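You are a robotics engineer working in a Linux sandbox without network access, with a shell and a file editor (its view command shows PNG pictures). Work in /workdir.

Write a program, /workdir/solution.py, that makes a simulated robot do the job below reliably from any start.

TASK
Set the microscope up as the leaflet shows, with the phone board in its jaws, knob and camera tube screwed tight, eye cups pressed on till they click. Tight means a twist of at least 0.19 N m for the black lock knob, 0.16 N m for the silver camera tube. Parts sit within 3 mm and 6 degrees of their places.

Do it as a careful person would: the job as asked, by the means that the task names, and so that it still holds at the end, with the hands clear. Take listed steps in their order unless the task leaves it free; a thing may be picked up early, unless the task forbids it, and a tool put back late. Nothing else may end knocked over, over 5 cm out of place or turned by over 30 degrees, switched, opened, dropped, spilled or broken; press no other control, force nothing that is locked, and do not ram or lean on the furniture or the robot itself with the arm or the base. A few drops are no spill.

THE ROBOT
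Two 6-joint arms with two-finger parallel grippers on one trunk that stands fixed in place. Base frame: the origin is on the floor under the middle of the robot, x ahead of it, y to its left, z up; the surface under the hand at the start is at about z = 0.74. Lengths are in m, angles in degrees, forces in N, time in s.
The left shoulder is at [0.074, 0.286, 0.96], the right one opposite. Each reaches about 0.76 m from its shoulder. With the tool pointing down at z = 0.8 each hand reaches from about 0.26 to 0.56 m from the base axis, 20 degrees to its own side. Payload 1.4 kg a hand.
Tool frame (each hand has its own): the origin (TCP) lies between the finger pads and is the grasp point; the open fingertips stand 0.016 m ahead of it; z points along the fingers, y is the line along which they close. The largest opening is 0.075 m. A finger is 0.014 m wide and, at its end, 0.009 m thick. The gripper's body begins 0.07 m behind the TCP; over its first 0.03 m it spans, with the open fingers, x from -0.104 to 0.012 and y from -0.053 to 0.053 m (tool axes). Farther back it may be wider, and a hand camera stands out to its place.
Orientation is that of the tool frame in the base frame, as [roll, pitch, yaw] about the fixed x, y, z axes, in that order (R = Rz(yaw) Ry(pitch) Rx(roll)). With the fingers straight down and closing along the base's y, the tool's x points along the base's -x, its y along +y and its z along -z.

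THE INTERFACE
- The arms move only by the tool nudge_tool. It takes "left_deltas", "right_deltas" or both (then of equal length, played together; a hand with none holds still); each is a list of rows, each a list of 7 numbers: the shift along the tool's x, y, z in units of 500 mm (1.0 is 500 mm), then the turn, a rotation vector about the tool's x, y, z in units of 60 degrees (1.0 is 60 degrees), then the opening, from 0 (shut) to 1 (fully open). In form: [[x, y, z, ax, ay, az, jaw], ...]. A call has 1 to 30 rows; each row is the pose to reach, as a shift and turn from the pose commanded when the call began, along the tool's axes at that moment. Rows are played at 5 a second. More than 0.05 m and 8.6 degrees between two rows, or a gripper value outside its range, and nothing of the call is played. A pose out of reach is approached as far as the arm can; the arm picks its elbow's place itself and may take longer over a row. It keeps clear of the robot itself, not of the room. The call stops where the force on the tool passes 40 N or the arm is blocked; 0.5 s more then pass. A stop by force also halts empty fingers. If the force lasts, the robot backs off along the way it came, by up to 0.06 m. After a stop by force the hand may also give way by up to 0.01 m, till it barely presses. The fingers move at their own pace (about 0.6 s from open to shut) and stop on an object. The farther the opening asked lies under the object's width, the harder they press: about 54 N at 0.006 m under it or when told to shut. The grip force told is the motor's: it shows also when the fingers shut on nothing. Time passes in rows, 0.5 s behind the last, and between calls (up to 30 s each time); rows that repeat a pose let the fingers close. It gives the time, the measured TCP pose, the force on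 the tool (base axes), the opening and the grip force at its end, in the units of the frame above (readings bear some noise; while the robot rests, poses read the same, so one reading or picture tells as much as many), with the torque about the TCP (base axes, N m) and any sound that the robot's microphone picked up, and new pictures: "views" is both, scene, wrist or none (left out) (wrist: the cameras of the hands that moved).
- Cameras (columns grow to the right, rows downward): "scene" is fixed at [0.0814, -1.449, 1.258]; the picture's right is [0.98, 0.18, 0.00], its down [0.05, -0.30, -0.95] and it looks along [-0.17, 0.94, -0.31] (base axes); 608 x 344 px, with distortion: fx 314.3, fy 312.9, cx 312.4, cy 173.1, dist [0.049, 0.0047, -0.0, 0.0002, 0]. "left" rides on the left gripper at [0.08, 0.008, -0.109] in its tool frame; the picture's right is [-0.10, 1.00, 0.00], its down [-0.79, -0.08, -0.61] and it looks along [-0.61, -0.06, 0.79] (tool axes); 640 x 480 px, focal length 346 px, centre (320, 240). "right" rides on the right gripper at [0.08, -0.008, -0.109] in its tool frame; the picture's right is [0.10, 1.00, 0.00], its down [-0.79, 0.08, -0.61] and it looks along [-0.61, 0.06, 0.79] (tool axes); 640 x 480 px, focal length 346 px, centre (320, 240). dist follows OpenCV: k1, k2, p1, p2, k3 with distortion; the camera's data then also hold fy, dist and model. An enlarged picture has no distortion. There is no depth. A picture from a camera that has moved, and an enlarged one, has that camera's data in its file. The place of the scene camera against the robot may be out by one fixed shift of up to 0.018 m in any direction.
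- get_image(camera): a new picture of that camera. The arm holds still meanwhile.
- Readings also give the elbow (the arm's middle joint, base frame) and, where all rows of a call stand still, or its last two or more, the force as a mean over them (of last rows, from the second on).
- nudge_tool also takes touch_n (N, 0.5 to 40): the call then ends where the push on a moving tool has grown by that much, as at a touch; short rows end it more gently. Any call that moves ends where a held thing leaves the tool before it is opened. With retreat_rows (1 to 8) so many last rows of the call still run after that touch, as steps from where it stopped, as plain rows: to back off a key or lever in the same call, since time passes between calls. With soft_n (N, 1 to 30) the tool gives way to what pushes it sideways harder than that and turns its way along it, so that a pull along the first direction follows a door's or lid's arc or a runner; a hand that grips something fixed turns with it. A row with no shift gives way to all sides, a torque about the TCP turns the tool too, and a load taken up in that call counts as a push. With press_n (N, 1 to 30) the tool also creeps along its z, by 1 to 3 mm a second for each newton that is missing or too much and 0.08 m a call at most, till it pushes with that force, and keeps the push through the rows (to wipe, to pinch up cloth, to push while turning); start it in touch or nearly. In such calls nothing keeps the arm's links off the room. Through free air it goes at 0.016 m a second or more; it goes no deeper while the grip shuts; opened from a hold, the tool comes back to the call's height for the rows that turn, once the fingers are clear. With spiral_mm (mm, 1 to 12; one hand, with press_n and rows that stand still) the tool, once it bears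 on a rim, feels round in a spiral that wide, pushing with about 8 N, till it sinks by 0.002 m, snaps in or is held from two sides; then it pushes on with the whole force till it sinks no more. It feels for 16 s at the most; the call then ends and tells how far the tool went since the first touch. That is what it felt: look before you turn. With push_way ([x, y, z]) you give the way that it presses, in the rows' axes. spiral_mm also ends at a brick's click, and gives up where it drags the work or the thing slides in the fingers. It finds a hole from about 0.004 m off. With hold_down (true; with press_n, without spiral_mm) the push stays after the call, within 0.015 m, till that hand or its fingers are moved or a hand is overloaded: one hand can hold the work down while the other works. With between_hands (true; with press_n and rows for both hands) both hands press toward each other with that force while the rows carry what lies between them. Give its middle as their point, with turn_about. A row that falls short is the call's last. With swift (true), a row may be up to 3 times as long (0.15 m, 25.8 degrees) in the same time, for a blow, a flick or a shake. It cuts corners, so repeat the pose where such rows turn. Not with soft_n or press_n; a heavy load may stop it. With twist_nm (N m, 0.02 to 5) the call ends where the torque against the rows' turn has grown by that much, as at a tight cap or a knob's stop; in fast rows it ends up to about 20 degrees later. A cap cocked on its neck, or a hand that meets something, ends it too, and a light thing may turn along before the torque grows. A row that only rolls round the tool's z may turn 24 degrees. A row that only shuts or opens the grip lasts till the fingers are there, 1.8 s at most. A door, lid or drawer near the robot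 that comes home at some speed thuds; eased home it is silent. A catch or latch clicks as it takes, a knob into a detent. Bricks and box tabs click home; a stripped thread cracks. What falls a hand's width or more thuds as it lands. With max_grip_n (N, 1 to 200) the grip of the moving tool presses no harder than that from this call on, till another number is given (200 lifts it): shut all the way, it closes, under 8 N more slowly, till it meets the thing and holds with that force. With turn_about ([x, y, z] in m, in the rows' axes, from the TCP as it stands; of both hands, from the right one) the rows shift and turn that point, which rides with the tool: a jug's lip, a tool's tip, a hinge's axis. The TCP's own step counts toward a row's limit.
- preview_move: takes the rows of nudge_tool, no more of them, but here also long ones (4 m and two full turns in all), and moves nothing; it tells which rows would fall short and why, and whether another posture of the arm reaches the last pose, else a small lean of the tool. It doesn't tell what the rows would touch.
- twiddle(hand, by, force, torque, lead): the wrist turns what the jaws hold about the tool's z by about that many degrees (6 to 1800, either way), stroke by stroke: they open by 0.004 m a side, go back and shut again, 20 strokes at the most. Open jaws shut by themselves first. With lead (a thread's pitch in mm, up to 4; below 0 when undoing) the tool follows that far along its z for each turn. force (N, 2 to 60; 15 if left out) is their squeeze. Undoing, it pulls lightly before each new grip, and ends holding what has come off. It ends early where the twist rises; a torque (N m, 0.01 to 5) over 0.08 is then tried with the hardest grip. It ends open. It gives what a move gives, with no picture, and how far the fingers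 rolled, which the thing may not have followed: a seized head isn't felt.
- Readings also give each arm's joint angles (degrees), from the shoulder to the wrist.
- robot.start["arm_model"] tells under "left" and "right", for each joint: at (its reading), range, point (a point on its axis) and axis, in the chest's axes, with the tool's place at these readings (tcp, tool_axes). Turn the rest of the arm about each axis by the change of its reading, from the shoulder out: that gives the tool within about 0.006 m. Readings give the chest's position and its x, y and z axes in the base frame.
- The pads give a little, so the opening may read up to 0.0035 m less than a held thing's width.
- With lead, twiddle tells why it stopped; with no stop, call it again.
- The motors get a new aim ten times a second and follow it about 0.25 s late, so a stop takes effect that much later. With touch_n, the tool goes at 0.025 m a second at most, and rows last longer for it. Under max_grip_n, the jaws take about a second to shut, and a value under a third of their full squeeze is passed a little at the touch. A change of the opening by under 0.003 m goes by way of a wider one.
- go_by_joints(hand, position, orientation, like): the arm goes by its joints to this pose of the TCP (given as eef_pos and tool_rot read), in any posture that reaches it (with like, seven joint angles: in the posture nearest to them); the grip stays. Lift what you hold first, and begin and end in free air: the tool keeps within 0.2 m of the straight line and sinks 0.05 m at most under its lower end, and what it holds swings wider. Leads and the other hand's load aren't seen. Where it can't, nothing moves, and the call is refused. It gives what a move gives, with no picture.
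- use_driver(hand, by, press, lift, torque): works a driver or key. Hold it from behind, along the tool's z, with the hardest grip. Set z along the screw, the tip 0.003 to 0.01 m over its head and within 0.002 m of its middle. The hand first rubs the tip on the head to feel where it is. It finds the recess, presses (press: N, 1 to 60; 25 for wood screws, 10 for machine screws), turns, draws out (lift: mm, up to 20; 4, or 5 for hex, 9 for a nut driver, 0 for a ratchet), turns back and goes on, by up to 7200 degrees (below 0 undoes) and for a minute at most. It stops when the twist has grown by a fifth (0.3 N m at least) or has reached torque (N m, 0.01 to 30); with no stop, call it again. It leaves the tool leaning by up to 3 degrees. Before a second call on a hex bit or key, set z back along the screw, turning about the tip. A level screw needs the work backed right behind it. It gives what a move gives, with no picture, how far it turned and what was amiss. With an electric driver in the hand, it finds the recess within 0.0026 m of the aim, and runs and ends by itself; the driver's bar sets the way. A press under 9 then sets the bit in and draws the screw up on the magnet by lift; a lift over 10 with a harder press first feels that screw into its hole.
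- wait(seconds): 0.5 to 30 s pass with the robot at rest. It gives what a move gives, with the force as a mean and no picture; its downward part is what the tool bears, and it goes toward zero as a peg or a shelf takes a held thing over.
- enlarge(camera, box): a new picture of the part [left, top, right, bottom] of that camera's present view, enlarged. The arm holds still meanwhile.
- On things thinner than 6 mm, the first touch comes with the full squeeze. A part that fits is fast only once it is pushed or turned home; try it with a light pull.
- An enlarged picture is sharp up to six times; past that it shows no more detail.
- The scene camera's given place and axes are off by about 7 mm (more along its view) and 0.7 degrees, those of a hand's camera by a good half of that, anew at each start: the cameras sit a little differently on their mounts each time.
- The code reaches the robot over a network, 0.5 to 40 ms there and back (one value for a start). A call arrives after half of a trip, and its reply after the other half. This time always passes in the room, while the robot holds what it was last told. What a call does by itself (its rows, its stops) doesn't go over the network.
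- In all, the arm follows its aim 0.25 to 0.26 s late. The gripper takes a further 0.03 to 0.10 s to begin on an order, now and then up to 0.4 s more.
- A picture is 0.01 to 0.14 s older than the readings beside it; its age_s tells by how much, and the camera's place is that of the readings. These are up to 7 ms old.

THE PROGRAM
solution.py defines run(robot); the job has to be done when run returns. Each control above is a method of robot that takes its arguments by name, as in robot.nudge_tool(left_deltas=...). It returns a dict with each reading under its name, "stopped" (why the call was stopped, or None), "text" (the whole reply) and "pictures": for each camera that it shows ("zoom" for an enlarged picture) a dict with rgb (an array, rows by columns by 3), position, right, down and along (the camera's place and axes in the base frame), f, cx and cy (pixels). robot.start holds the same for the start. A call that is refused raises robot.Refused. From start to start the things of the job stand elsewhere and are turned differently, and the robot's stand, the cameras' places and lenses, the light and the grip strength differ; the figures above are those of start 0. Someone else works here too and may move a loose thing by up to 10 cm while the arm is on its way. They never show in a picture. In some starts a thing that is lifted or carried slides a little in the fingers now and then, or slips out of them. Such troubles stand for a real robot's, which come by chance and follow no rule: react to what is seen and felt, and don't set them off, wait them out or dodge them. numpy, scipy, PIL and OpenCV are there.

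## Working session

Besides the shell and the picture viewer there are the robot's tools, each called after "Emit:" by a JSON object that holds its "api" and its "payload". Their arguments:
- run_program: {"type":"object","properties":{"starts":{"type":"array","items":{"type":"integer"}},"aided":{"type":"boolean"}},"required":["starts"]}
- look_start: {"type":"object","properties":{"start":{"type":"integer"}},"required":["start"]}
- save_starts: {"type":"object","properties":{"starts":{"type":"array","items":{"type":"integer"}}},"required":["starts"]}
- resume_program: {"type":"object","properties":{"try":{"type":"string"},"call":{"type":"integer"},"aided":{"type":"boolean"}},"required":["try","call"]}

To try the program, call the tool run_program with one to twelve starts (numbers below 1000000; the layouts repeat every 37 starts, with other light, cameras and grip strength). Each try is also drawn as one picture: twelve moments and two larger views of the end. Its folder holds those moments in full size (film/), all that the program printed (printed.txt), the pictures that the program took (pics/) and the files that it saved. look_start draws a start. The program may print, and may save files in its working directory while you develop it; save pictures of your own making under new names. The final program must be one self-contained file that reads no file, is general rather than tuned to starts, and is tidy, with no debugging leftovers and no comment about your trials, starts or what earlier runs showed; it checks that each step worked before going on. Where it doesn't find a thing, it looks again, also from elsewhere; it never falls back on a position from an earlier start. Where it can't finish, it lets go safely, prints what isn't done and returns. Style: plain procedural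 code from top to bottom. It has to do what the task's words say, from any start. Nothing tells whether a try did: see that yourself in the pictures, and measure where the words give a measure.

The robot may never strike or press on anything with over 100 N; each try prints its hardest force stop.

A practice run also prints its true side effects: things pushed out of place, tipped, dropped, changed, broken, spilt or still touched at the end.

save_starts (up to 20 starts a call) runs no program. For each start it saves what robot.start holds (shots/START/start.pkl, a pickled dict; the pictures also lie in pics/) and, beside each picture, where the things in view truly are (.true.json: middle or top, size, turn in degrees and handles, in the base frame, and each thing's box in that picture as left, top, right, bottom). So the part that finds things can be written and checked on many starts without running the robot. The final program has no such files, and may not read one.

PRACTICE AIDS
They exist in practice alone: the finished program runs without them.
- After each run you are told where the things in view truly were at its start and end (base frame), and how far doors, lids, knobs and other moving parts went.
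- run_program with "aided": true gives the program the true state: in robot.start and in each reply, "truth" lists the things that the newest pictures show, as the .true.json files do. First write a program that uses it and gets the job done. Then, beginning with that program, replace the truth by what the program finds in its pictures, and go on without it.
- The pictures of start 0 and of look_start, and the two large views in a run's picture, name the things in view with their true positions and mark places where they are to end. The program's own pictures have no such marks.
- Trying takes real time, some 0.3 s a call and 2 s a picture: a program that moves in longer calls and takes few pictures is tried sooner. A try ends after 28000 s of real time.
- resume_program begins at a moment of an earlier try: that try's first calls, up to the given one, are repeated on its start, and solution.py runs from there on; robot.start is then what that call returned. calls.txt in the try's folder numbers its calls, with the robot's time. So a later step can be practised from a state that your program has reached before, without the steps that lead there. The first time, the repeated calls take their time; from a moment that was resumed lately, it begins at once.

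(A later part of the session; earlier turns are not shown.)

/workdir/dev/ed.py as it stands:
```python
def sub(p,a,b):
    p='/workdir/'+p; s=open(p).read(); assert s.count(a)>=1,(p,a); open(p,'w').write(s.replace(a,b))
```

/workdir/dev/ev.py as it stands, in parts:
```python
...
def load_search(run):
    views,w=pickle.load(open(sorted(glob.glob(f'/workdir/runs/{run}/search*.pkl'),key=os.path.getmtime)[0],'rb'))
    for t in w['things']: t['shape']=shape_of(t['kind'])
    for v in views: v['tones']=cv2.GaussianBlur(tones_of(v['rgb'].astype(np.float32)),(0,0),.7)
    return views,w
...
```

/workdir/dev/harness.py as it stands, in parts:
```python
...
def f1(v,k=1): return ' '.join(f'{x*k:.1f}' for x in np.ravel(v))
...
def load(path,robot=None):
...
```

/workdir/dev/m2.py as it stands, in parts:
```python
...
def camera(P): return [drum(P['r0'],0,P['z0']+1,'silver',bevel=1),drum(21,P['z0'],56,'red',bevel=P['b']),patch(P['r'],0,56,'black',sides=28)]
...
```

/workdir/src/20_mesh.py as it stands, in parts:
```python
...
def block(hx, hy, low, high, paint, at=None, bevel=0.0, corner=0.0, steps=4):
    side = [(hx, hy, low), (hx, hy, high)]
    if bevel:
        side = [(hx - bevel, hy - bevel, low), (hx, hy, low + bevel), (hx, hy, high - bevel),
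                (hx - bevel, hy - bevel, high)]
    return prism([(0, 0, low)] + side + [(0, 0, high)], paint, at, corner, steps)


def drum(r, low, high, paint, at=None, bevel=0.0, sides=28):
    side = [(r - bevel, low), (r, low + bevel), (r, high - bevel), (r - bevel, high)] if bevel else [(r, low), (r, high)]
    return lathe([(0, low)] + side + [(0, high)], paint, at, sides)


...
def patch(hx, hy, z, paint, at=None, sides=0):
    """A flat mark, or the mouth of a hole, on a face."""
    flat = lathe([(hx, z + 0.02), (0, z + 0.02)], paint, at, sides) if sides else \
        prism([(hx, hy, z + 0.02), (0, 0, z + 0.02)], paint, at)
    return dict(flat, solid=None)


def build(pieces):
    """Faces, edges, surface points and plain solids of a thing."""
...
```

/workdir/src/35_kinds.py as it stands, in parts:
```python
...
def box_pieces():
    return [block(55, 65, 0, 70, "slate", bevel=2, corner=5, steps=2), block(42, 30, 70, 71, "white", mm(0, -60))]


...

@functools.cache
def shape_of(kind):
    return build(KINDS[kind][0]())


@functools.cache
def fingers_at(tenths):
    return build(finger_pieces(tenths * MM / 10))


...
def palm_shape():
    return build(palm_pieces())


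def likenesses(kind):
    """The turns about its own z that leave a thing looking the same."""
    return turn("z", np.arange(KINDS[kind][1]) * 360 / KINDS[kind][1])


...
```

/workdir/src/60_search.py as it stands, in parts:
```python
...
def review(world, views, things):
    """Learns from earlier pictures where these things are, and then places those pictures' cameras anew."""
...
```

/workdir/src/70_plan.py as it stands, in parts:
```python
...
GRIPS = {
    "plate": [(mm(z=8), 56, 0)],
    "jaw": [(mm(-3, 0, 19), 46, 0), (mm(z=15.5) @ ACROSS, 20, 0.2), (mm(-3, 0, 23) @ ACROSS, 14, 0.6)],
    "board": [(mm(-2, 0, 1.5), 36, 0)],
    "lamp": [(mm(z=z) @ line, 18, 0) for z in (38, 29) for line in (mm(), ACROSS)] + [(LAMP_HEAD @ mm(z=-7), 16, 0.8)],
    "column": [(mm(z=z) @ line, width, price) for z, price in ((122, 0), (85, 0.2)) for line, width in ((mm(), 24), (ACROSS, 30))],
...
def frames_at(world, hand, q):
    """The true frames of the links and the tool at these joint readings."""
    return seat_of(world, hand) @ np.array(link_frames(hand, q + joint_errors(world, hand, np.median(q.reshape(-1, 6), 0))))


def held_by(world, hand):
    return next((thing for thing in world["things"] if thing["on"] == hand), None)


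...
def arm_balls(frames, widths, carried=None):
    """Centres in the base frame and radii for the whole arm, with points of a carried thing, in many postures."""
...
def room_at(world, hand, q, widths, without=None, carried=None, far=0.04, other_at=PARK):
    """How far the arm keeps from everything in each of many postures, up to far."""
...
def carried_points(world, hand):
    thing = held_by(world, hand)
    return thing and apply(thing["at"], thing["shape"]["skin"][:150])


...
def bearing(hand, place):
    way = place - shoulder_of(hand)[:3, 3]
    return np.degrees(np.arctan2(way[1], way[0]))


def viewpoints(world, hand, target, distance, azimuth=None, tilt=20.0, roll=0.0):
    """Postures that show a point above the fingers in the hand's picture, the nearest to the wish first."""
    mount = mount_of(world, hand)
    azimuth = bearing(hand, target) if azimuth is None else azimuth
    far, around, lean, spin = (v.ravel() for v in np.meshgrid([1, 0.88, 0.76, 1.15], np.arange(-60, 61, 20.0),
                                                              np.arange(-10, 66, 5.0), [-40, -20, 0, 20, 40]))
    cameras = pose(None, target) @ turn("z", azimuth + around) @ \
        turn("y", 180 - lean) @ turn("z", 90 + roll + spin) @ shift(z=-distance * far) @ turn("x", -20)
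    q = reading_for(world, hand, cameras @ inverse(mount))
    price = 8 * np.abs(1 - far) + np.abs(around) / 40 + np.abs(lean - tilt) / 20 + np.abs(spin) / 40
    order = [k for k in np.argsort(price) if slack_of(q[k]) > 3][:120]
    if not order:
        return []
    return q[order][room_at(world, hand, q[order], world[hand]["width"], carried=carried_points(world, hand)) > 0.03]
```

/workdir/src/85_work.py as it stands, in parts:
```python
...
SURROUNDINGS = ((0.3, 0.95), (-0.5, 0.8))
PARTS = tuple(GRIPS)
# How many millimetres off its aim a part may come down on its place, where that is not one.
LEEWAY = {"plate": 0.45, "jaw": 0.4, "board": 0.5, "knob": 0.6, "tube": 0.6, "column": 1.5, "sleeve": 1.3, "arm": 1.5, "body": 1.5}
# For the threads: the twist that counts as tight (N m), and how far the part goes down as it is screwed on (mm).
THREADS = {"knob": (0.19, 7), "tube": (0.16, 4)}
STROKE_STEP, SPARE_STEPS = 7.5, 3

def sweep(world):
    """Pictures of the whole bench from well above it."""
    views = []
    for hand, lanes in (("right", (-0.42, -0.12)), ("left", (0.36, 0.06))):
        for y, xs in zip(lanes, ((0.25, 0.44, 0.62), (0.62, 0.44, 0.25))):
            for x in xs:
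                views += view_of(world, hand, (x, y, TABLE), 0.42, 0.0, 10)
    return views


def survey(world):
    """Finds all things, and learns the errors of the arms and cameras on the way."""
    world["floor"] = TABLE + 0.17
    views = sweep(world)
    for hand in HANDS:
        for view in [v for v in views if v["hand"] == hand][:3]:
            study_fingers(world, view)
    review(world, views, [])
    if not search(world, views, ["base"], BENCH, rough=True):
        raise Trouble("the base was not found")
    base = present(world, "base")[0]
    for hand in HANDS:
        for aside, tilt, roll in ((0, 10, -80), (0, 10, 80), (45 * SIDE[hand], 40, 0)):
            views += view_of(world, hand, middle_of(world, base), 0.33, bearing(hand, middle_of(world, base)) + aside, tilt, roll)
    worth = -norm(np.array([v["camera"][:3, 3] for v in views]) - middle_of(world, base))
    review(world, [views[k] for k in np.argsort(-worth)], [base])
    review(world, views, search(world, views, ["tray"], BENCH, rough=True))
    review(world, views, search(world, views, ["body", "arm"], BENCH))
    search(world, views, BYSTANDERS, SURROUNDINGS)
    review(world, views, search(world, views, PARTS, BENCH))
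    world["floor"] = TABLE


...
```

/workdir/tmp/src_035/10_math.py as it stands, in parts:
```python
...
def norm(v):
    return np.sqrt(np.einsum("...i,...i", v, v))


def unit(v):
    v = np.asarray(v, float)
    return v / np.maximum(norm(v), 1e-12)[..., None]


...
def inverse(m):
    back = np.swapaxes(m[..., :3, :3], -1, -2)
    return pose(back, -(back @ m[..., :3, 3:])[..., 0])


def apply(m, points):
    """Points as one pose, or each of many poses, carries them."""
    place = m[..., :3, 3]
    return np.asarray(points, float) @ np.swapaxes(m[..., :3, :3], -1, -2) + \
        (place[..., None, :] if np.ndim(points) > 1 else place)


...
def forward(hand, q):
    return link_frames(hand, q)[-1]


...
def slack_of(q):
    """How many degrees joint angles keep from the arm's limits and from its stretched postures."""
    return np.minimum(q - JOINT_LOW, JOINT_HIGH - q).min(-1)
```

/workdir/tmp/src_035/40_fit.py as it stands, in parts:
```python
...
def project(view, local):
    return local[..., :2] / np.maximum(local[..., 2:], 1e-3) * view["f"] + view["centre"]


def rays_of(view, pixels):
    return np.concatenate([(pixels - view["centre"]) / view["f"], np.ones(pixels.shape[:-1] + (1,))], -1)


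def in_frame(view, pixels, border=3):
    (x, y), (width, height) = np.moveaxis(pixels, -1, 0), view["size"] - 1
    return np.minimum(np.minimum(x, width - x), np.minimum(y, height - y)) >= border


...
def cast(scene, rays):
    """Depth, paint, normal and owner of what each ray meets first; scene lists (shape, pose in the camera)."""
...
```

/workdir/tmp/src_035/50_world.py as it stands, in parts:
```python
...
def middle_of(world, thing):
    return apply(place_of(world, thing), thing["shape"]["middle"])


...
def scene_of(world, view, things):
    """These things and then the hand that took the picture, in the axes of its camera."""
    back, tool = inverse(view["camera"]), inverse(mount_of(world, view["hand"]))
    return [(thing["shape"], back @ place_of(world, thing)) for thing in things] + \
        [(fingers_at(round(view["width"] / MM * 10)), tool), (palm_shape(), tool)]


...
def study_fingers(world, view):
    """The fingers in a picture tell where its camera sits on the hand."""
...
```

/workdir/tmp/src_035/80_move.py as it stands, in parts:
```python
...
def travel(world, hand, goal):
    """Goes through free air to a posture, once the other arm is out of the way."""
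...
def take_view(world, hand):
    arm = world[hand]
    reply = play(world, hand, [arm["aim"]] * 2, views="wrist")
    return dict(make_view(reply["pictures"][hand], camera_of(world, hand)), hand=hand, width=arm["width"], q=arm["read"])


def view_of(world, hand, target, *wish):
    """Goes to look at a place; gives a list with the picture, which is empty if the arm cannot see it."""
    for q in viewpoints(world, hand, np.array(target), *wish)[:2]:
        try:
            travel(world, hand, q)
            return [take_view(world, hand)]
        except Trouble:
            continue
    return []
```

```bash
cd /workdir; cat dev/lib.py dev/show.py; python - <<'E'
import sys; sys.path.insert(0,'/workdir/dev')
from ev import *
views,w=load_search('034_start6')
for v in views: print(v['hand'],f1(v['camera'][:3,3],1e3),f1(v['camera'][:3,2],100))
ims=[cv2.resize(v['rgb'][...,::-1],(400,300),interpolation=cv2.INTER_AREA) for v in views[:12]]
cv2.imwrite('tmp/a.png',np.vstack([np.hstack(ims[i:i+3]) for i in range(0,12,3)]))
E
```

```text
import os; os.environ["OMP_NUM_THREADS"]="1"; os.environ["OPENBLAS_NUM_THREADS"]="1"
import glob, pickle, sys, json, time
for _f in sorted(glob.glob('/workdir/src/[0-9]*.py')): exec(compile(open(_f).read(), _f, 'exec'))
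np.set_printoptions(precision=4,suppress=True,linewidth=170)
def campose(p):
    R=np.array([p['right'],p['down'],p['along']]).T; u,_,v=np.linalg.svd(R); return pose(u@v,p['position'])
def tool_r(r,h): return pose(Rotation.from_euler('xyz',r[h+'_tool_rot'],degrees=True).as_matrix(),r[h+'_eef_pos'])
def draw(view,scene,idx=None,gam=.65,up=1,col=None):
    im=(255*(view['rgb']/255.)**gam).astype(np.uint8)[:,:,::-1].copy()
    if up!=1: im=cv2.resize(im,None,fx=up,fy=up,interpolation=cv2.INTER_CUBIC)
    for i in (range(len(scene)) if idx is None else idx):
        l=outline(view,scene,i,600)
        if l is None: continue
        for p in l['pixels']:
            x,y=np.round((p+.5)*up-.5).astype(int); im[y,x]=col or (255,0,255)
            if up>1 or True: im[y,min(x+1,im.shape[1]-1)]=col or (255,0,255)
    return im
def tile(ims,cols,w=None,name='a',flip=True):
    out=[]
    for im in ims:
        lab=None
        if isinstance(im,tuple): lab,im=im
        if flip: im=im[::-1,::-1]
        im=cv2.resize(im,(w,w*3//4),interpolation=cv2.INTER_AREA) if w else im.copy()
        if lab is not None: cv2.putText(im,str(lab),(2,14),0,.5,(0,0,255),1)
        out.append(im)
    while len(out)%cols: out.append(out[0]*0)
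    cv2.imwrite(f'/workdir/tmp/{name}.png',np.vstack([np.hstack(out[i:i+cols]) for i in range(0,len(out),cols)]))
def rectify(view,plane,xr,yr,res=4,grid=10):
    xs=np.arange(xr[0],xr[1],1/res); ys=np.arange(yr[1],yr[0],-1/res)
    P=np.stack(list(np.meshgrid(xs,ys))+[np.zeros((len(ys),len(xs)))],-1)*MM
    px=project(view,apply(inverse(view['camera'])@plane,P)).astype(np.float32)
    im=cv2.remap((255*(view['rgb']/255.)**.6).astype(np.uint8)[:,:,::-1].copy(),px,None,cv2.INTER_CUBIC)
    o=im.copy()
    for x in range(int(np.ceil(xr[0]/grid))*grid,xr[1],grid):
        u=int(round((x-xr[0])*res)); cv2.line(o,(u,0),(u,im.shape[0]),(255,255,255),1); cv2.putText(im,str(x),(u+1,10),0,.33,(0,0,255),1)
    for y in range(int(np.ceil(yr[0]/grid))*grid,yr[1],grid):
        v=int(round((yr[1]-y)*res)); cv2.line(o,(0,v),(im.shape[1],v),(255,255,255),1); cv2.putText(im,str(y),(1,v-1),0,.33,(0,0,255),1)
    return cv2.addWeighted(im,.75,o,.25,0)
def edge_terms(view,line,at,found,scale):
    return (*edge_misses(view,line,at,found,scale),edge_slopes(view,line,at),None)

class Mock:
    Refused=KeyError
def load_log(run):
    log,X,tr=pickle.load(open(f'/workdir/runs/{run}/log.pkl','rb'))
    s=int(run.split('start')[1]); R=Mock(); R.start=pickle.load(open(f'/workdir/shots/{s}/start.pkl','rb'))
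    views=[]
    for e in log:
        if e['tag'] not in('survey','cal'): continue
        v=make_view(e['p'],None); v.update(hand=e['h'],width=e['w'],q=joints_for(e['h'],e['tool']),tag=e['tag']); views.append(v)
    th={}
    for e in log:
        for t in e['truth']: th[(t['name'],tuple(t['centre']))]=t
    import lay
    for t in lay.things(s): th[(t['name'],tuple(t['centre']))]=t
    return R,views,list(th.values())
NAME={'microscope base':'base','white stage plate':'plate','spot lamp':'lamp','brown board jaw':'jaw','green phone board':'board','square column':'column','black spacer sleeve':'sleeve','blue focus arm':'arm','binocular body':'body','eyepiece':'eyepiece','red eyepiece camera':'camera','black lock knob':'knob','rubber eye cup':'cup','silver camera tube':'tube','packing insert':'tray'}
def tpose(t): return shift(*t['centre'])@turn('z',t['yaw'])@shift(*-shape_of(NAME[t['name']])['middle'])
def true_views(run):
    R,views,tr=load_log(run)
    for v,c in zip(views,pickle.load(open(f'/workdir/tmp/cams_{run}.pkl','rb'))): v['camera']=c
    return views,tr
def best_views(views,p,n=3):
    def sc(v):
        l=apply(inverse(v['camera']),p); px=project(v,l)
        return (l[2]<0)*99+(not(in_frame(v,px,25) and (px[1]<185 or (abs(px[0]-318)<65 and px[1]<330))))*9+l[2]
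    return sorted(views,key=sc)[:n]
"""show.py run n1 n2 .. [-z zoom] : views with the belief after study"""
import sys; sys.path.insert(0,'/workdir/dev')
from lib import *
def load_view(run,n):
    v,things,w=pickle.load(open(f'/workdir/runs/{run}/v{n}.pkl','rb'))
    v['tones']=cv2.GaussianBlur(tones_of(v['rgb'].astype(np.float32)),(0,0),.7)
    by={t['slot']:t for t in things}
    for t in things:
        t['shape']=shape_of(t['kind'])
        if isinstance(t['on'],int): t['on']=by[t['on']]
    w['things']=things
    return v,w
def overlay(v,w,up=2,box=(160,110,480,350),lines=True):
    v['camera']=camera_of(w,v['hand'])
    th=[t for t in present(w) if in_sight(v,t['shape'],inverse(v['camera'])@place_of(w,t))]
    sc=scene_of(w,v,th)
    im=draw(v,sc,range(len(th)) if lines else [],up=up)
    return im[box[1]*up:box[3]*up,box[0]*up:box[2]*up]
if __name__=='__main__':
    a=sys.argv[1:]; box=(200,120,440,300); W=520
    if a[0]=='-w': a=a[1:]; box=(0,0,640,480)
    if a[0]=='-m': a=a[1:]; box=(140,70,500,340)
    ims=[]
    for n in a[1:]:
        raw=n.endswith('r'); n=n.rstrip('r')
        v,w=load_view(a[0],n); study(w,v,[t for t in w['things'] if t['on'] and not t['fitted']])
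        ims.append((n,overlay(v,w,1 if box[2]==640 else 2,box,not raw)))
    tile(ims,2 if len(ims)>1 else 1,W)
right 78.3 -422.5 1117.7 68.4 1.7 -72.9
right 263.8 -426.0 1116.2 68.6 0.9 -72.8
right 380.3 -427.1 1080.6 79.8 -0.3 -60.3
right 384.1 -131.4 1079.1 80.0 -0.7 -60.0
right 268.8 -130.8 1115.8 67.7 -1.6 -73.6
right 78.8 -130.7 1116.1 69.0 -1.8 -72.4
left 181.2 353.8 1103.7 49.9 3.5 -86.6
left 258.1 353.7 1120.4 71.2 3.1 -70.2
left 375.1 350.5 1085.2 82.3 2.4 -56.8
left 342.7 52.5 1062.1 87.7 1.2 -48.0
left 223.0 53.0 1101.6 78.4 1.1 -62.1
left 134.4 52.4 1143.7 57.6 13.1 -80.7
left 240.3 -72.3 1096.5 44.3 -2.8 -89.6
left 278.8 -63.4 1109.4 -36.0 -18.2 -91.5
left 84.2 -62.7 1046.4 79.6 -26.2 -54.6
right 236.9 -156.6 1092.7 -8.0 36.1 -92.9
right 229.6 -156.9 1091.6 36.0 -12.4 -92.5
right 88.8 -106.6 1039.8 80.5 -7.3 -58.9
```

View /workdir/tmp/a.png

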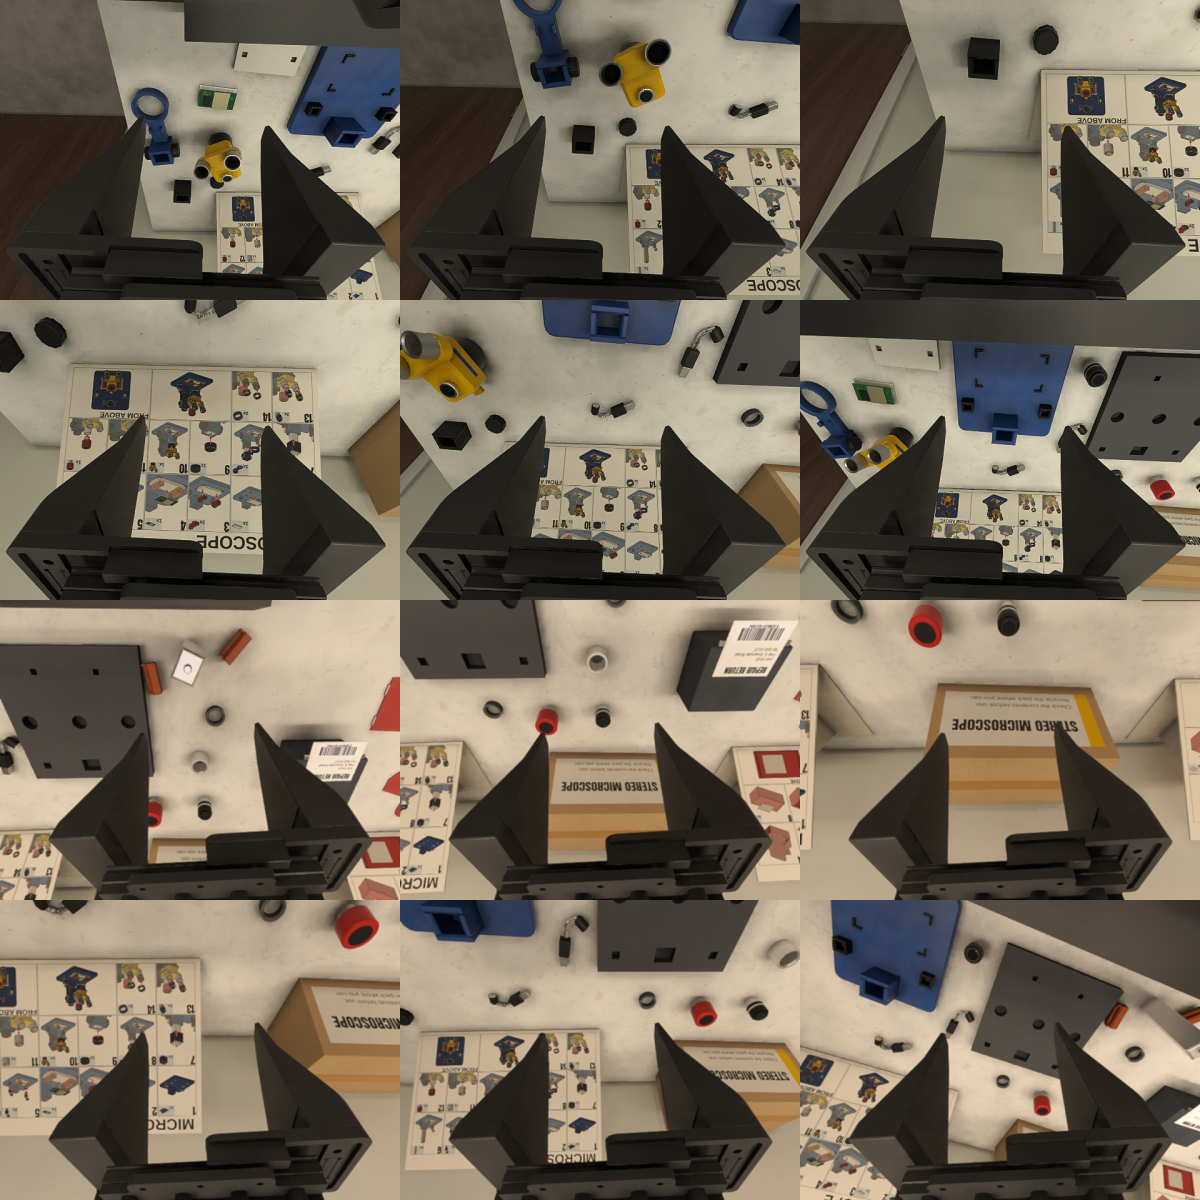

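```bash
cd /workdir; python dev/why.py 4:1 4:3 5:1 5:2 5:6 6:1 6:3 8:1 8:3 8:5; python dev/ev.py 034_start{4,5,6,8,9,10}
```

```text
jaw 513.7 138.7 753.2 tilt 0.2 yaw -159.1 base 334.2 -113.6 92.1
  stop 0 left 71 ok:46 tray:9 table:5 column:5 table+tray:6
  stop 0 right 11 ok:3 tray:5 table+tray:3
  stop 1 left 76 ok:10 plate:18 base:2 base+plate:34 trunk+base+plate:8 table+base+plate:2
  stop 1 right 179 ok:26 plate:43 body:26 base+plate:29 plate+body:26 base+body:2
  stop 2 left 86 ok:21 plate:32 tray:3 base+plate:14 tray+plate:3 trunk+base+plate:9
  stop 2 right 148 ok:31 plate:50 body:4 base:2 lim:2 base+plate:33
jaw 202.9 158.7 753.0 tilt 178.8 yaw -1.3 base 334.2 -113.6 92.1
  stop 0 left 73 trunk:38 trunk+table:27 table+tray:2 trunk+tray:1 trunk+table+tray:5
  stop 0 right 66 trunk:31 tray:1 trunk+table:31 table+tray:2 trunk+table+tray:1
  stop 1 left 76 ok:10 plate:18 base:2 base+plate:34 trunk+base+plate:8 table+base+plate:2
  stop 1 right 179 ok:26 plate:43 body:26 base+plate:29 plate+body:26 base+body:2
  stop 2 left 86 ok:21 plate:32 tray:3 base+plate:14 tray+plate:3 trunk+base+plate:9
  stop 2 right 148 ok:31 plate:50 body:4 base:2 lim:2 base+plate:33
lamp 499.2 31.9 748.6 tilt 90.4 yaw 44.5 base 334.2 -113.6 92.1
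  stop 0 left 30 ok:11 table:19
  stop 0 right 27 ok:8 table:16 lim:2 lim+table:1
  stop 1 left 182 ok:64 trunk:100 lim:8 trunk+base:4 trunk+table:4 lim+jaw:1
  stop 1 right 133 ok:64 trunk:51 lim:8 jaw:1 lim+jaw:6 trunk+table:2
  stop 2 left 138 ok:25 trunk:93 lim:11 trunk+base:4 trunk+table:4 trunk+table+base:1
  stop 2 right 196 ok:101 trunk:40 base:7 jaw:7 table:2 base+jaw:11
lamp 581.3 -35.0 747.6 tilt 90.6 yaw 8.5 base 334.2 -113.6 92.1
  stop 0 right 6 table+camera:2 table+sleeve+camera:4
  stop 1 left 182 ok:64 trunk:100 lim:8 trunk+base:4 trunk+table:4 lim+jaw:1
  stop 1 right 133 ok:64 trunk:51 lim:8 jaw:1 lim+jaw:6 trunk+table:2
  stop 2 left 138 ok:25 trunk:93 lim:11 trunk+base:4 trunk+table:4 trunk+table+base:1
  stop 2 right 196 ok:101 trunk:40 base:7 jaw:7 table:2 base+jaw:11
jaw 336.2 374.4 753.1 tilt 0.3 yaw 169.2 base 407.5 -130.5 178.1
  stop 0 left 131 ok:8 column:76 trunk:9 tube:7 table:1 table+column:14
  stop 1 left 56 ok:10 plate:26 base:2 base+plate:9 tray+plate:4 table+base+plate:2
  stop 1 right 139 ok:27 plate:42 lim:3 base:3 base+plate:36 lim+plate:1
  stop 2 left 76 ok:13 plate:36 trunk:6 base+plate:8 trunk+plate:4 tray+plate:4
  stop 2 right 146 ok:27 plate:47 trunk:4 lim:2 base:1 base+plate:51
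jaw 559.2 122.3 749.3 tilt 88.9 yaw 119.6 base 407.5 -130.5 178.1
  stop 0 left 21 tray:3 table+tray:14 lim+tray:1 table+tray+lamp:2 lim+table+tray:1
  stop 1 left 56 ok:10 plate:26 base:2 base+plate:9 tray+plate:4 table+base+plate:2
  stop 1 right 139 ok:27 plate:42 lim:3 base:3 base+plate:36 lim+plate:1
  stop 2 left 76 ok:13 plate:36 trunk:6 base+plate:8 trunk+plate:4 tray+plate:4
  stop 2 right 146 ok:27 plate:47 trunk:4 lim:2 base:1 base+plate:51
board 285.4 -476.2 753.9 tilt 0.2 yaw -88.0 base 407.5 -130.5 178.1
  stop 0 right 56 ok:27 stand:12 table+stand:17
  stop 1 left 34 ok:15 plate:16 table+plate:2 plate+jaw:1
  stop 1 right 54 ok:18 plate:16 jaw:6 plate+jaw:7 lim+jaw:3 table+plate:2
arm 683.9 -496.5 764.9 tilt 0.1 yaw 80.0 base 407.5 -130.5 178.1
  stop 1 left 18 ok:8 lim:10
  stop 1 right 61 ok:52 lim:9
jaw 250.1 295.4 753.6 tilt 0.0 yaw -82.0 base 266.2 -126.9 -93.5
  stop 0 left 138 ok:56 tray:43 lim:6 table:3 jaw:2 trunk+tray:14
  stop 0 right 13 ok:5 tray:6 table+tray:2
  stop 1 left 148 ok:24 plate:21 trunk:5 tray:3 lim:2 base:1
  stop 1 right 177 ok:28 plate:24 eyepiece:4 trunk:4 base:3 trunk+plate:38
  stop 2 left 122 ok:14 plate:13 trunk:6 eyepiece:4 trunk+plate:43 base+plate:4
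  stop 2 right 196 ok:38 plate:44 base:3 trunk:2 base+plate:42 trunk+plate:32
jaw 210.3 424.4 750.1 tilt 83.7 yaw 44.5 base 266.2 -126.9 -93.5
  stop 0 left 20 ok:2 trunk:8 table:3 trunk+table:7
  stop 1 left 148 ok:24 plate:21 trunk:5 tray:3 lim:2 base:1
  stop 1 right 177 ok:28 plate:24 eyepiece:4 trunk:4 base:3 trunk+plate:38
  stop 2 left 122 ok:14 plate:13 trunk:6 eyepiece:4 trunk+plate:43 base+plate:4
  stop 2 right 196 ok:38 plate:44 base:3 trunk:2 base+plate:42 trunk+plate:32
lamp 387.9 17.1 748.4 tilt 91.2 yaw 38.2 base 266.2 -126.9 -93.5
  stop 0 left 46 ok:17 table:16 eyepiece:2 table+eyepiece:7 table+tray+eyepiece:4
  stop 0 right 53 ok:19 table:19 eyepiece:1 table+eyepiece:9 lim+table:1 table+tray+eyepiece:4
  stop 1 left 120 ok:17 trunk:43 lim:8 jaw:1 trunk+jaw:18 trunk+base:10
  stop 1 right 205 ok:120 trunk:30 lim:11 base:7 table:2 base+jaw:11
  stop 2 left 109 ok:53 trunk:35 lim:9 trunk+base:10 trunk+table+base:2
  stop 2 right 184 ok:76 trunk:43 lim:14 trunk+jaw:15 trunk+base:10 trunk+jaw+board:4
lamp 491.8 -121.2 747.5 tilt 89.2 yaw 16.6 base 266.2 -126.9 -93.5
  stop 0 left 12 table:8 table+lamp:4
  stop 0 right 75 ok:16 table:36 body:3 table+body:16 table+lamp:4
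  stop 1 left 120 ok:17 trunk:43 lim:8 jaw:1 trunk+jaw:18 trunk+base:10
  stop 1 right 205 ok:120 trunk:30 lim:11 base:7 table:2 base+jaw:11
  stop 2 left 109 ok:53 trunk:35 lim:9 trunk+base:10 trunk+table+base:2
  stop 2 right 184 ok:76 trunk:43 lim:14 trunk+jaw:15 trunk+base:10 trunk+jaw+board:4
jaw 294.3 407.3 753.3 tilt 0.1 yaw 68.7 base 348.2 -7.9 -92.9
  stop 0 left 128 tray:74 trunk+tray:18 table+tray:12 tray+jaw:7 tray+lamp:5 trunk+table+tray:6
  stop 1 left 126 ok:29 plate:38 tray:3 base:1 base+plate:19 trunk+plate:16
  stop 1 right 136 ok:27 plate:41 base:3 lim:2 base+plate:20 trunk+plate:15
  stop 2 left 131 ok:26 plate:34 base:3 lim:2 base+plate:19 trunk+plate:19
  stop 2 right 136 ok:28 plate:37 body:4 base:1 base+plate:18 trunk+plate:17
jaw 363.6 476.5 753.8 tilt 26.0 yaw -48.3 base 348.2 -7.9 -92.9
  stop 0 left 70 ok:33 table:24 tray:4 lim:3 table+tray:2 tray+jaw:1
  stop 1 left 126 ok:29 plate:38 tray:3 base:1 base+plate:19 trunk+plate:16
  stop 1 right 136 ok:27 plate:41 base:3 lim:2 base+plate:20 trunk+plate:15
  stop 2 left 131 ok:26 plate:34 base:3 lim:2 base+plate:19 trunk+plate:19
  stop 2 right 136 ok:28 plate:37 body:4 base:1 base+plate:18 trunk+plate:17
lamp 215.4 308.4 749.1 tilt 91.0 yaw -76.6 base 348.2 -7.9 -92.9
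  stop 0 left 39 tray:8 trunk:5 trunk+tray:14 table+tray:5 trunk+table:1 trunk+table+tray:6
  stop 1 left 83 ok:65 base:5 lim:5 trunk:2 trunk+base:4 table+base:1
  stop 1 right 162 ok:96 body:35 base:9 leaflet:1 lim:1 lim+leaflet:9
  stop 2 left 152 ok:96 camera:23 base:9 lim:2 tray+camera:11 lim+base:4
  stop 2 right 88 ok:77 base:9 table+base:2
lamp 264.3 137.8 748.9 tilt 88.9 yaw 57.5 base 348.2 -7.9 -92.9
  stop 0 left 34 trunk+tray:15 trunk+table+tray:19
  stop 0 right 80 tray:8 trunk+tray:32 table+tray:6 tray+camera:2 trunk+table+tray:28 table+tray+camera:4
  stop 1 left 83 ok:65 base:5 lim:5 trunk:2 trunk+base:4 table+base:1
  stop 1 right 162 ok:96 body:35 base:9 leaflet:1 lim:1 lim+leaflet:9
  stop 2 left 152 ok:96 camera:23 base:9 lim:2 tray+camera:11 lim+base:4
  stop 2 right 88 ok:77 base:9 table+base:2
sleeve 592.9 -4.4 764.3 tilt 0.2 yaw 172.8 base 348.2 -7.9 -92.9
  stop 0 left 18 base+leaflet+column:15 table+base+leaflet+column:2 table+base+leaflet+lamp+column:1
  stop 0 right 29 leaflet:8 table+leaflet:2 lim+leaflet:1 base+leaflet+column:15 table+base+leaflet+column:2 table+base+leaflet+lamp+column:1
  stop 1 left 110 ok:50 column:22 camera:5 lim:1 board:1 lim+column:21
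  stop 1 right 118 ok:47 column:22 body:10 board:1 lim+column:23 plate+board:5
034_start4 jaw? d -310.3 20.6 -0.0 dyaw 159 tilt 179/0 at 202.9 158.7
034_start5 
034_start6 LOST plate; column d 535.6 -365.1 0.9 dyaw -74 tilt 0/0 at 751.7 -13.7; jaw d 1.1 5.9 -2.9 dyaw 174 tilt 84/0 at 210.3 424.4
034_start8 lamp? d -48.6 171.1 0.1 dyaw 168 tilt 91/90 at 215.4 308.4; column d 183.7 -125.9 -0.7 dyaw 3 tilt 0/0 at 688.6 -85.4; jaw d 1.6 2.2 0.8 dyaw 1 tilt 26/0 at 363.6 476.5
034_start9 
034_start10 jaw d -0.1 1.0 -0.4 dyaw -0 tilt 48/41 at 458.0 359.5; lamp? d -320.7 350.9 -0.3 dyaw 63 tilt 91/90 at 204.2 303.0
```

```bash
cd /workdir; cat tmp/o2.txt | tail -3 | cut -c1-300; cat > tmp/t20.py <<'E'
import sys; sys.path.insert(0,'/workdir/dev')
from ev import *
views,w=load_search('034_start6')
w0=load('/workdir/runs/034_start6/s0.pkl')[1]
for h in HANDS: w0[h]['errors']=ARM_MEAN.copy()
for t in w0['things']: t['lost']=True
w0['floor']=TABLE+.17
hand='left'; rng=np.random.default_rng(0)
q=rng.uniform([-50,-50,35,20,50,-110],[85,50,130,84,130,110],(200000,6))
F=frames_at(w0,hand,q[:1]); T=forward(hand,q)
ok=(T[:,2,3]>.95)&(T[:,2,3]<1.04)&(T[:,2,2]<-.6)&(T[:,0,3]<.5)&(T[:,0,3]>.2)&(T[:,1,3]>-.06)&(T[:,1,3]<.5)
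q=q[ok][:6000]; print(len(q))
room=np.concatenate([room_at(w0,hand,a,0.,far=.05) for a in np.array_split(q,20)]); q=q[room>.035]; print(len(q))
C,r=arm_balls(frames_at(w0,hand,q),0.); q=q[(C[...,0]+r).max(1)<.58]; print(len(q))
cams=np.array([frames_at(w0,hand,a)[6] for a in q])@w0[hand]['mount']
v=dict(views[6]); 
px=np.stack(np.meshgrid(np.arange(4.,640,8),np.arange(4.,480,8)),-1)
tool=inverse(w0[hand]['mount'])
free=np.isinf(cast([(fingers_at(0),tool),(palm_shape(),tool)],rays_of(v,px).reshape(-1,3))[0]).reshape(60,80)
print(free.mean(), np.isinf(cast([(fingers_at(750),tool),(palm_shape(),tool)],rays_of(v,px).reshape(-1,3))[0]).mean())
free=cv2.erode(np.pad(np.uint8(free),1),np.ones((7,7),np.uint8))[1:-1,1:-1]>0
X,Y=np.meshgrid(np.arange(.17,.73,.025),np.arange(-.575,.58,.025)); P=np.c_[X.ravel(),Y.ravel(),np.full(X.size,.76)]
L=apply(inverse(cams),P); p=project(v,L); ins=in_frame(v,p)&(L[...,2]>0)
vis=ins&free[np.clip(p[...,1]//8,0,59).astype(int),np.clip(p[...,0]//8,0,79).astype(int)]
D=P-cams[:,None,:3,3]; dist=norm(D); D=unit(D)
xt=cams[:,None,0,3]+D[...,0]/D[...,2]*(.85-cams[:,None,2,3]); vis&=xt>.17
el=np.degrees(np.arcsin(-D[...,2]))
wgt=vis*(.35/np.maximum(dist,.3))**2*np.clip((el-20)/30,0,1)
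mir=np.arange(X.size).reshape(X.shape)[::-1].ravel()
M=wgt[...,None,None]*(np.eye(3)-D[...,None]*D[...,None,:]); S=np.diag([1,-1,1.]); M=np.float32(M+S@M[:,mir]@S)
imp=np.where(P[:,0]>.66,.5,1)*np.where(np.abs(P[:,1])>.52,.5,1)
def score(A):
    A=A+np.eye(3,dtype=np.float32)*.02
    a,b,c,d,e,f=A[...,0,0],A[...,1,1],A[...,2,2],A[...,0,1],A[...,0,2],A[...,1,2]
    det=a*(b*c-f*f)-d*(d*c-f*e)+e*(d*f-b*e)
    return -(np.sqrt((b*c-f*f+a*c-e*e+a*b-d*d)/det)*imp).mean(-1)
for N in (7,):
    ch=[]
    for it in range(3*N):
        if len(ch)==N: ch.pop(0)
        ch.append(int(score(M[ch].sum(0)+M).argmax()))
    print(N,score(M[ch].sum(0)))
    for k in ch: print(np.round(q[k]).astype(int).tolist(),f1(cams[k][:3,3],1e3),f1(cams[k][:3,2],100))
    cnt=(wgt[ch]>.3).sum(0); cnt=(cnt+cnt[mir]).reshape(X.shape).T[::-1]
    print('\n'.join(''.join(str(min(c,9)) for c in row) for row in cnt))
E
python tmp/t20.py
```

```text
    link = links[next(n for n in order if (links["held"][n] if held else k[n] == 0))]
                 ~~~~^^^^^^^^^^^^^^^^^^^^^^^^^^^^^^^^^^^^^^^^^^^^^^^^^^^^^^^^^^^^^^^
StopIteration
6000
5126
5089
0.6847916666666667 0.655625
7 -1.7040407515366136
[25, -16, 106, 82, 96, 18] 128.6 238.3 1124.5 73.5 -10.3 -67.0
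[43, 10, 86, 79, 86, 16] 187.1 138.3 1114.6 52.7 -40.7 -74.6
[-6, 18, 85, 74, 108, -96] 421.8 469.6 1124.6 -4.9 -34.6 -93.7
[39, 41, 43, 80, 93, -91] 507.2 100.6 1128.5 -23.4 -52.6 -81.8
[-34, 4, 94, 79, 91, -74] 211.7 551.6 1117.8 46.4 -40.5 -78.8
[10, 7, 94, 81, 111, 110] 369.9 151.9 1067.4 -1.3 84.9 -52.8
[10, 26, 63, 80, 91, -108] 518.5 339.6 1143.5 -18.6 -51.9 -83.4
00000000011111222221111211112222211111000000000
00001111111112222222112221122222221111111110000
00011112211112222222212221222222221111221111000
00011122221123222222222222222222232112222111000
00011222221123222222233233222222232112222211000
11222332222133222222233433222222233122223322211
11223332222334333333344444333333343322223332211
11233332222344333333354445333333344322223333211
11233322224454333333454445433333345442222333211
11233323344343332222432223422223334344332333211
11333433343343331223343234332213334334333433311
11334433333233221233333433333212233233333443311
11244433333233222333345454333322233233333444211
11334333333233334433355455333443333233333343311
12334343333233455444454445444455433233334343321
12333444444334556445555455554465543344444433321
12344445554433555545566666554555533445554444321
12344445555434445545566666554554443455554444321
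02333333555544444454666666645444444555533333320
01233333344445444444566666544444454444333333210
01133333344434334434566666543443343444333333110
01123333334434333323346664332333343443333332110
01112333333434333322223432222333343433333321110
```

```bash
cd /workdir; sed -i 's/^free=np.isinf(cast(\[(fingers_at(0),tool)/free=np.isinf(cast([(fingers_at(750),tool)/; s/room_at(w0,hand,a,0.,far/room_at(w0,hand,a,.075,far/; s/for N in (7,)/for N in (8,)/; s/imp=np.where(P\[:,0\]>.66,.5,1)/imp=np.where(P[:,0]>.7,.5,1)/; s/np.abs(P\[:,1\])>.52,.5/np.abs(P[:,1])>.56,.5/' tmp/t20.py; cat >> tmp/t20.py <<'E'
    Q=np.round(q[ch]); import itertools
    best=min(itertools.permutations(range(N)),key=lambda p:sum(np.abs((a-b)*[1.5,1.5,1.5,1,1,.8]).max() for a,b in zip([PARK,*Q[list(p)]],[*Q[list(p)],PARK])))
    print(Q[list(best)].astype(int).tolist())
E
python tmp/t20.py
```

```text
6000
4462
4434
0.655625 0.655625
8 -1.9470757255942375
[-26, -7, 112, 76, 80, -45] 163.2 440.5 1073.1 62.2 -37.2 -68.9
[-33, 10, 80, 82, 74, -93] 294.4 574.4 1119.3 42.0 -68.2 -59.8
[37, 21, 86, 30, 75, -97] 511.7 84.6 1093.2 -22.3 -80.8 -54.5
[34, -8, 103, 68, 90, -12] 206.9 240.0 1101.8 56.3 -59.8 -57.1
[-8, 2, 100, 64, 102, -107] 384.8 472.7 1145.2 5.3 -39.0 -91.9
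[42, -14, 106, 77, 113, 103] 187.8 62.6 1099.4 59.9 63.6 -48.6
[-10, 26, 69, 80, 98, 85] 450.1 253.3 1087.8 4.5 71.8 -69.5
[30, 35, 56, 83, 88, -83] 487.2 190.1 1095.1 -24.1 -59.2 -76.9
00111222221111000011111211111000011112222211100
12211222221111100111111211111100111112222211221
02223332221121100111112221111100112112223332220
01223333321121001111112221111110012112333332210
01123333321111111111122222111111111112333332110
00113333321222223311222222211332222212333331100
00123333312322223333322222333332222321333332100
10333333321332333334323232343333323312333333301
22233333222344333334234443243333344322233333222
22243333332445433344334643344333454423333334222
22334333344556653343355655334335665544333343322
22334333354555653454555655545435655545333343322
22334333454555444444555655544444455545433343322
22332433354453324444555655544442335445333423322
11222443454453324334455455443342335445434422211
12222443344443222334444244443322234444334422221
12223343443334531245443234454213543334434332221
01233354443333433455633233655433433334445333210
01223445443333433344433233444333433334454432210
12222345443333233333433233433333233334454322221
12222334433333222333332223333322233333443322221
02222333322332222333342224333322223322333322220
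00122322332221110222222222222201112223322322100
[[-26, -7, 112, 76, 80, -45], [-33, 10, 80, 82, 74, -93], [-8, 2, 100, 64, 102, -107], [30, 35, 56, 83, 88, -83], [37, 21, 86, 30, 75, -97], [34, -8, 103, 68, 90, -12], [42, -14, 106, 77, 113, 103], [-10, 26, 69, 80, 98, 85]]
```

```bash
cd /workdir; cat dev/ed.py; python - <<'E'
import sys; sys.path.insert(0,'dev')
from ed import sub
sub('src/85_work.py','''def sweep(world):
    """Pictures of the whole bench from well above it."""
    views = []
    for hand, lanes in (("right", (-0.42, -0.12)), ("left", (0.36, 0.06))):
        for y, xs in zip(lanes, ((0.25, 0.44, 0.62), (0.62, 0.44, 0.25))):
            for x in xs:
                views += view_of(world, hand, (x, y, TABLE), 0.42, 0.0, 10)
    return views
''','''def sweep(world):
    """Pictures of the whole bench from well above it, with the fingers shut so that they hide less."""
    views = []
    for hand in HANDS:
        for posture in LOOKOUTS if not held_by(world, hand) else ():
            world[hand]["jaw"] = 0.0
            views += view_from(world, hand, posture - np.outer([0, 10, 20], [0, 1, 0, 0, 0, 0]))
        world[hand]["jaw"] = float(not held_by(world, hand))
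    return views
''')
sub('src/85_work.py','''PARTS = tuple(GRIPS)
''','''PARTS = tuple(GRIPS)
# Postures from which the two arms' cameras together see each place on the bench from several sides.
LOOKOUTS = np.array([(-34, 4, 94, 79, 91, -74), (-6, 18, 85, 74, 108, -96), (10, 26, 63, 80, 91, -108), (39, 41, 43, 80, 93, -91),
                     (43, 10, 86, 79, 86, 16), (25, -16, 106, 82, 96, 18), (10, 7, 94, 81, 111, 110)], float)
''')
sub('src/85_work.py','''    views = sweep(world)
    for hand in HANDS:
        for view in [v for v in views if v["hand"] == hand][:3]:
            study_fingers(world, view)
    review(world, views, [])
''','''    views = sweep(world)
''')
sub('src/85_work.py','''    for hand in HANDS:
        for aside, tilt, roll in ((0, 10, -80), (0, 10, 80), (45 * SIDE[hand], 40, 0)):
            views += view_of(world, hand, middle_of(world, base), 0.33, bearing(hand, middle_of(world, base)) + aside, tilt, roll)
''','''    for hand in HANDS[::-1]:
        for aside, tilt, roll in ((0, 10, 80 * SIDE[hand]), (45 * SIDE[hand], 40, 0), (0, 10, -80 * SIDE[hand])):
            for view in view_of(world, hand, middle_of(world, base), 0.33, bearing(hand, middle_of(world, base)) + aside, tilt, roll):
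                study_fingers(world, view)
                views.append(view)
''')
sub('src/80_move.py','''def view_of(world, hand, target, *wish):
    """Goes to look at a place; gives a list with the picture, which is empty if the arm cannot see it."""
    for q in viewpoints(world, hand, np.array(target), *wish)[:2]:
        try:
            travel(world, hand, q)
            return [take_view(world, hand)]
        except Trouble:
            continue
    return []
''','''def view_from(world, hand, postures):
    """A list with a picture from the first of these postures that the arm gets to; it is empty if there is none."""
    if len(postures):
        postures = postures[room_at(world, hand, postures, world[hand]["width"], carried=carried_points(world, hand)) > 0.03]
    for q in postures[:2]:
        try:
            travel(world, hand, q)
            return [take_view(world, hand)]
        except Trouble:
            continue
    return []


def view_of(world, hand, target, *wish):
    return view_from(world, hand, viewpoints(world, hand, target, *wish))
''')
sub('src/70_plan.py','''    order = [k for k in np.argsort(price) if slack_of(q[k]) > 3][:120]
    if not order:
        return []
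    return q[order][room_at(world, hand, q[order], world[hand]["width"], carried=carried_points(world, hand)) > 0.03]''',
'''    q = q[np.argsort(price)]
    return q[slack_of(q) > 3][:120]''')
sub('src/70_plan.py','''TRUNK = [block(125, 430, 0, 835, "black"), drum(35, 835, 1700, "black", mm(-30))] + \\
    [drum(42, 835, 990, "black", mm(48, y)) for y in (300, -300)]
''','''TRUNK = [block(125, 430, 0, 835, "black"), drum(35, 835, 1700, "black", mm(-30))] + \\
    [drum(42, 835, 990, "black", mm(48, y)) for y in (300, -300)]
''')
sub('src/50_world.py','''    """These things and then the hand that took the picture, in the axes of its camera."""''','''    """These things, then the hand that took the picture and the robot's trunk, in the axes of the camera."""''')
sub('src/50_world.py','''(palm_shape(), tool)]''','''(palm_shape(), tool), (trunk_shape(), back)]''')
sub('src/35_kinds.py','''def likenesses(kind):''','''@functools.cache
def trunk_shape():
    return build([block(162, 440, 800, 840, "hand")])


def likenesses(kind):''')
sub('src/30_parts.py','''    return [block(210, 148.5, 0, 4, "white", sheet @ mm(0, 148.5)), patch(32, 35, 4, "print", sheet @ mm(137.5, 47))] + \\''',
'''    return [dict(block(210, 148.5, 0, 4, "white", sheet @ mm(0, 148.5)), solid=block(212, 150, -130, 6, "white", sheet @ mm(0, 148.5))["solid"]),
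            patch(32, 35, 4, "print", sheet @ mm(137.5, 47))] + \\''')
sub('src/30_parts.py','''    return [block(55, 65, 0, 70, "slate", bevel=2, corner=5, steps=2), block''','''    return [dict(block(55, 65, 0, 70, "slate", bevel=2, corner=5, steps=2), solid=block(66, 76, 0, 80, "slate")["solid"]),
            block''')
E
grep -n "corners" src/*.py | head; pkill -f dev/sim.py; dev/stub.sh "first=0,last=0"
```

```text
def sub(p,a,b):
    p='/workdir/'+p; s=open(p).read(); assert s.count(a)>=1,(p,a); open(p,'w').write(s.replace(a,b))
src/20_mesh.py:35:    """A square-cut piece from its outline of (half width, half depth, height), with rounded corners if asked."""
src/20_mesh.py:95:    corners = points[faces]
src/20_mesh.py:96:    normals = np.cross(corners[:, 2] - corners[:, 0], corners[:, 3] - corners[:, 1])
src/20_mesh.py:104:    triangles = np.concatenate([corners[:, [0, 1, 2]], corners[:, [0, 2, 3]]])
src/20_mesh.py:109:    c = corners[picked]
src/20_mesh.py:113:            "corners": np.array(list(itertools.product(*zip(low, high)))), "centre": centre, "skin": skin, "skin_faces": picked, "solids": [p["solid"] for p in pieces if p["solid"]]}
src/40_fit.py:49:        corners, normals = apply(at, shape["points"])[shape["faces"]], shape["normals"] @ at[:3, :3].T
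src/40_fit.py:50:        offsets = (normals * corners[:, 0]).sum(1)
src/40_fit.py:52:        walls = np.cross(corners[front], np.roll(corners[front], -1, 1)).astype(np.float32)
src/70_plan.py:117:            near = within(apply(at, shape["corners"]))Traceback (most recent call last):
  File "<stdin>", line 87, in <module>
  File "/workdir/dev/ed.py", line 2, in sub
    p='/workdir/'+p; s=open(p).read(); assert s.count(a)>=1,(p,a); open(p,'w').write(s.replace(a,b))
                                              ^^^^^^^^^^^^^
AssertionError: ('/workdir/src/30_parts.py', '    return [block(210, 148.5, 0, 4, "white", sheet @ mm(0, 148.5)), patch(32, 35, 4, "print", sheet @ mm(137.5, 47))] + \\')
```

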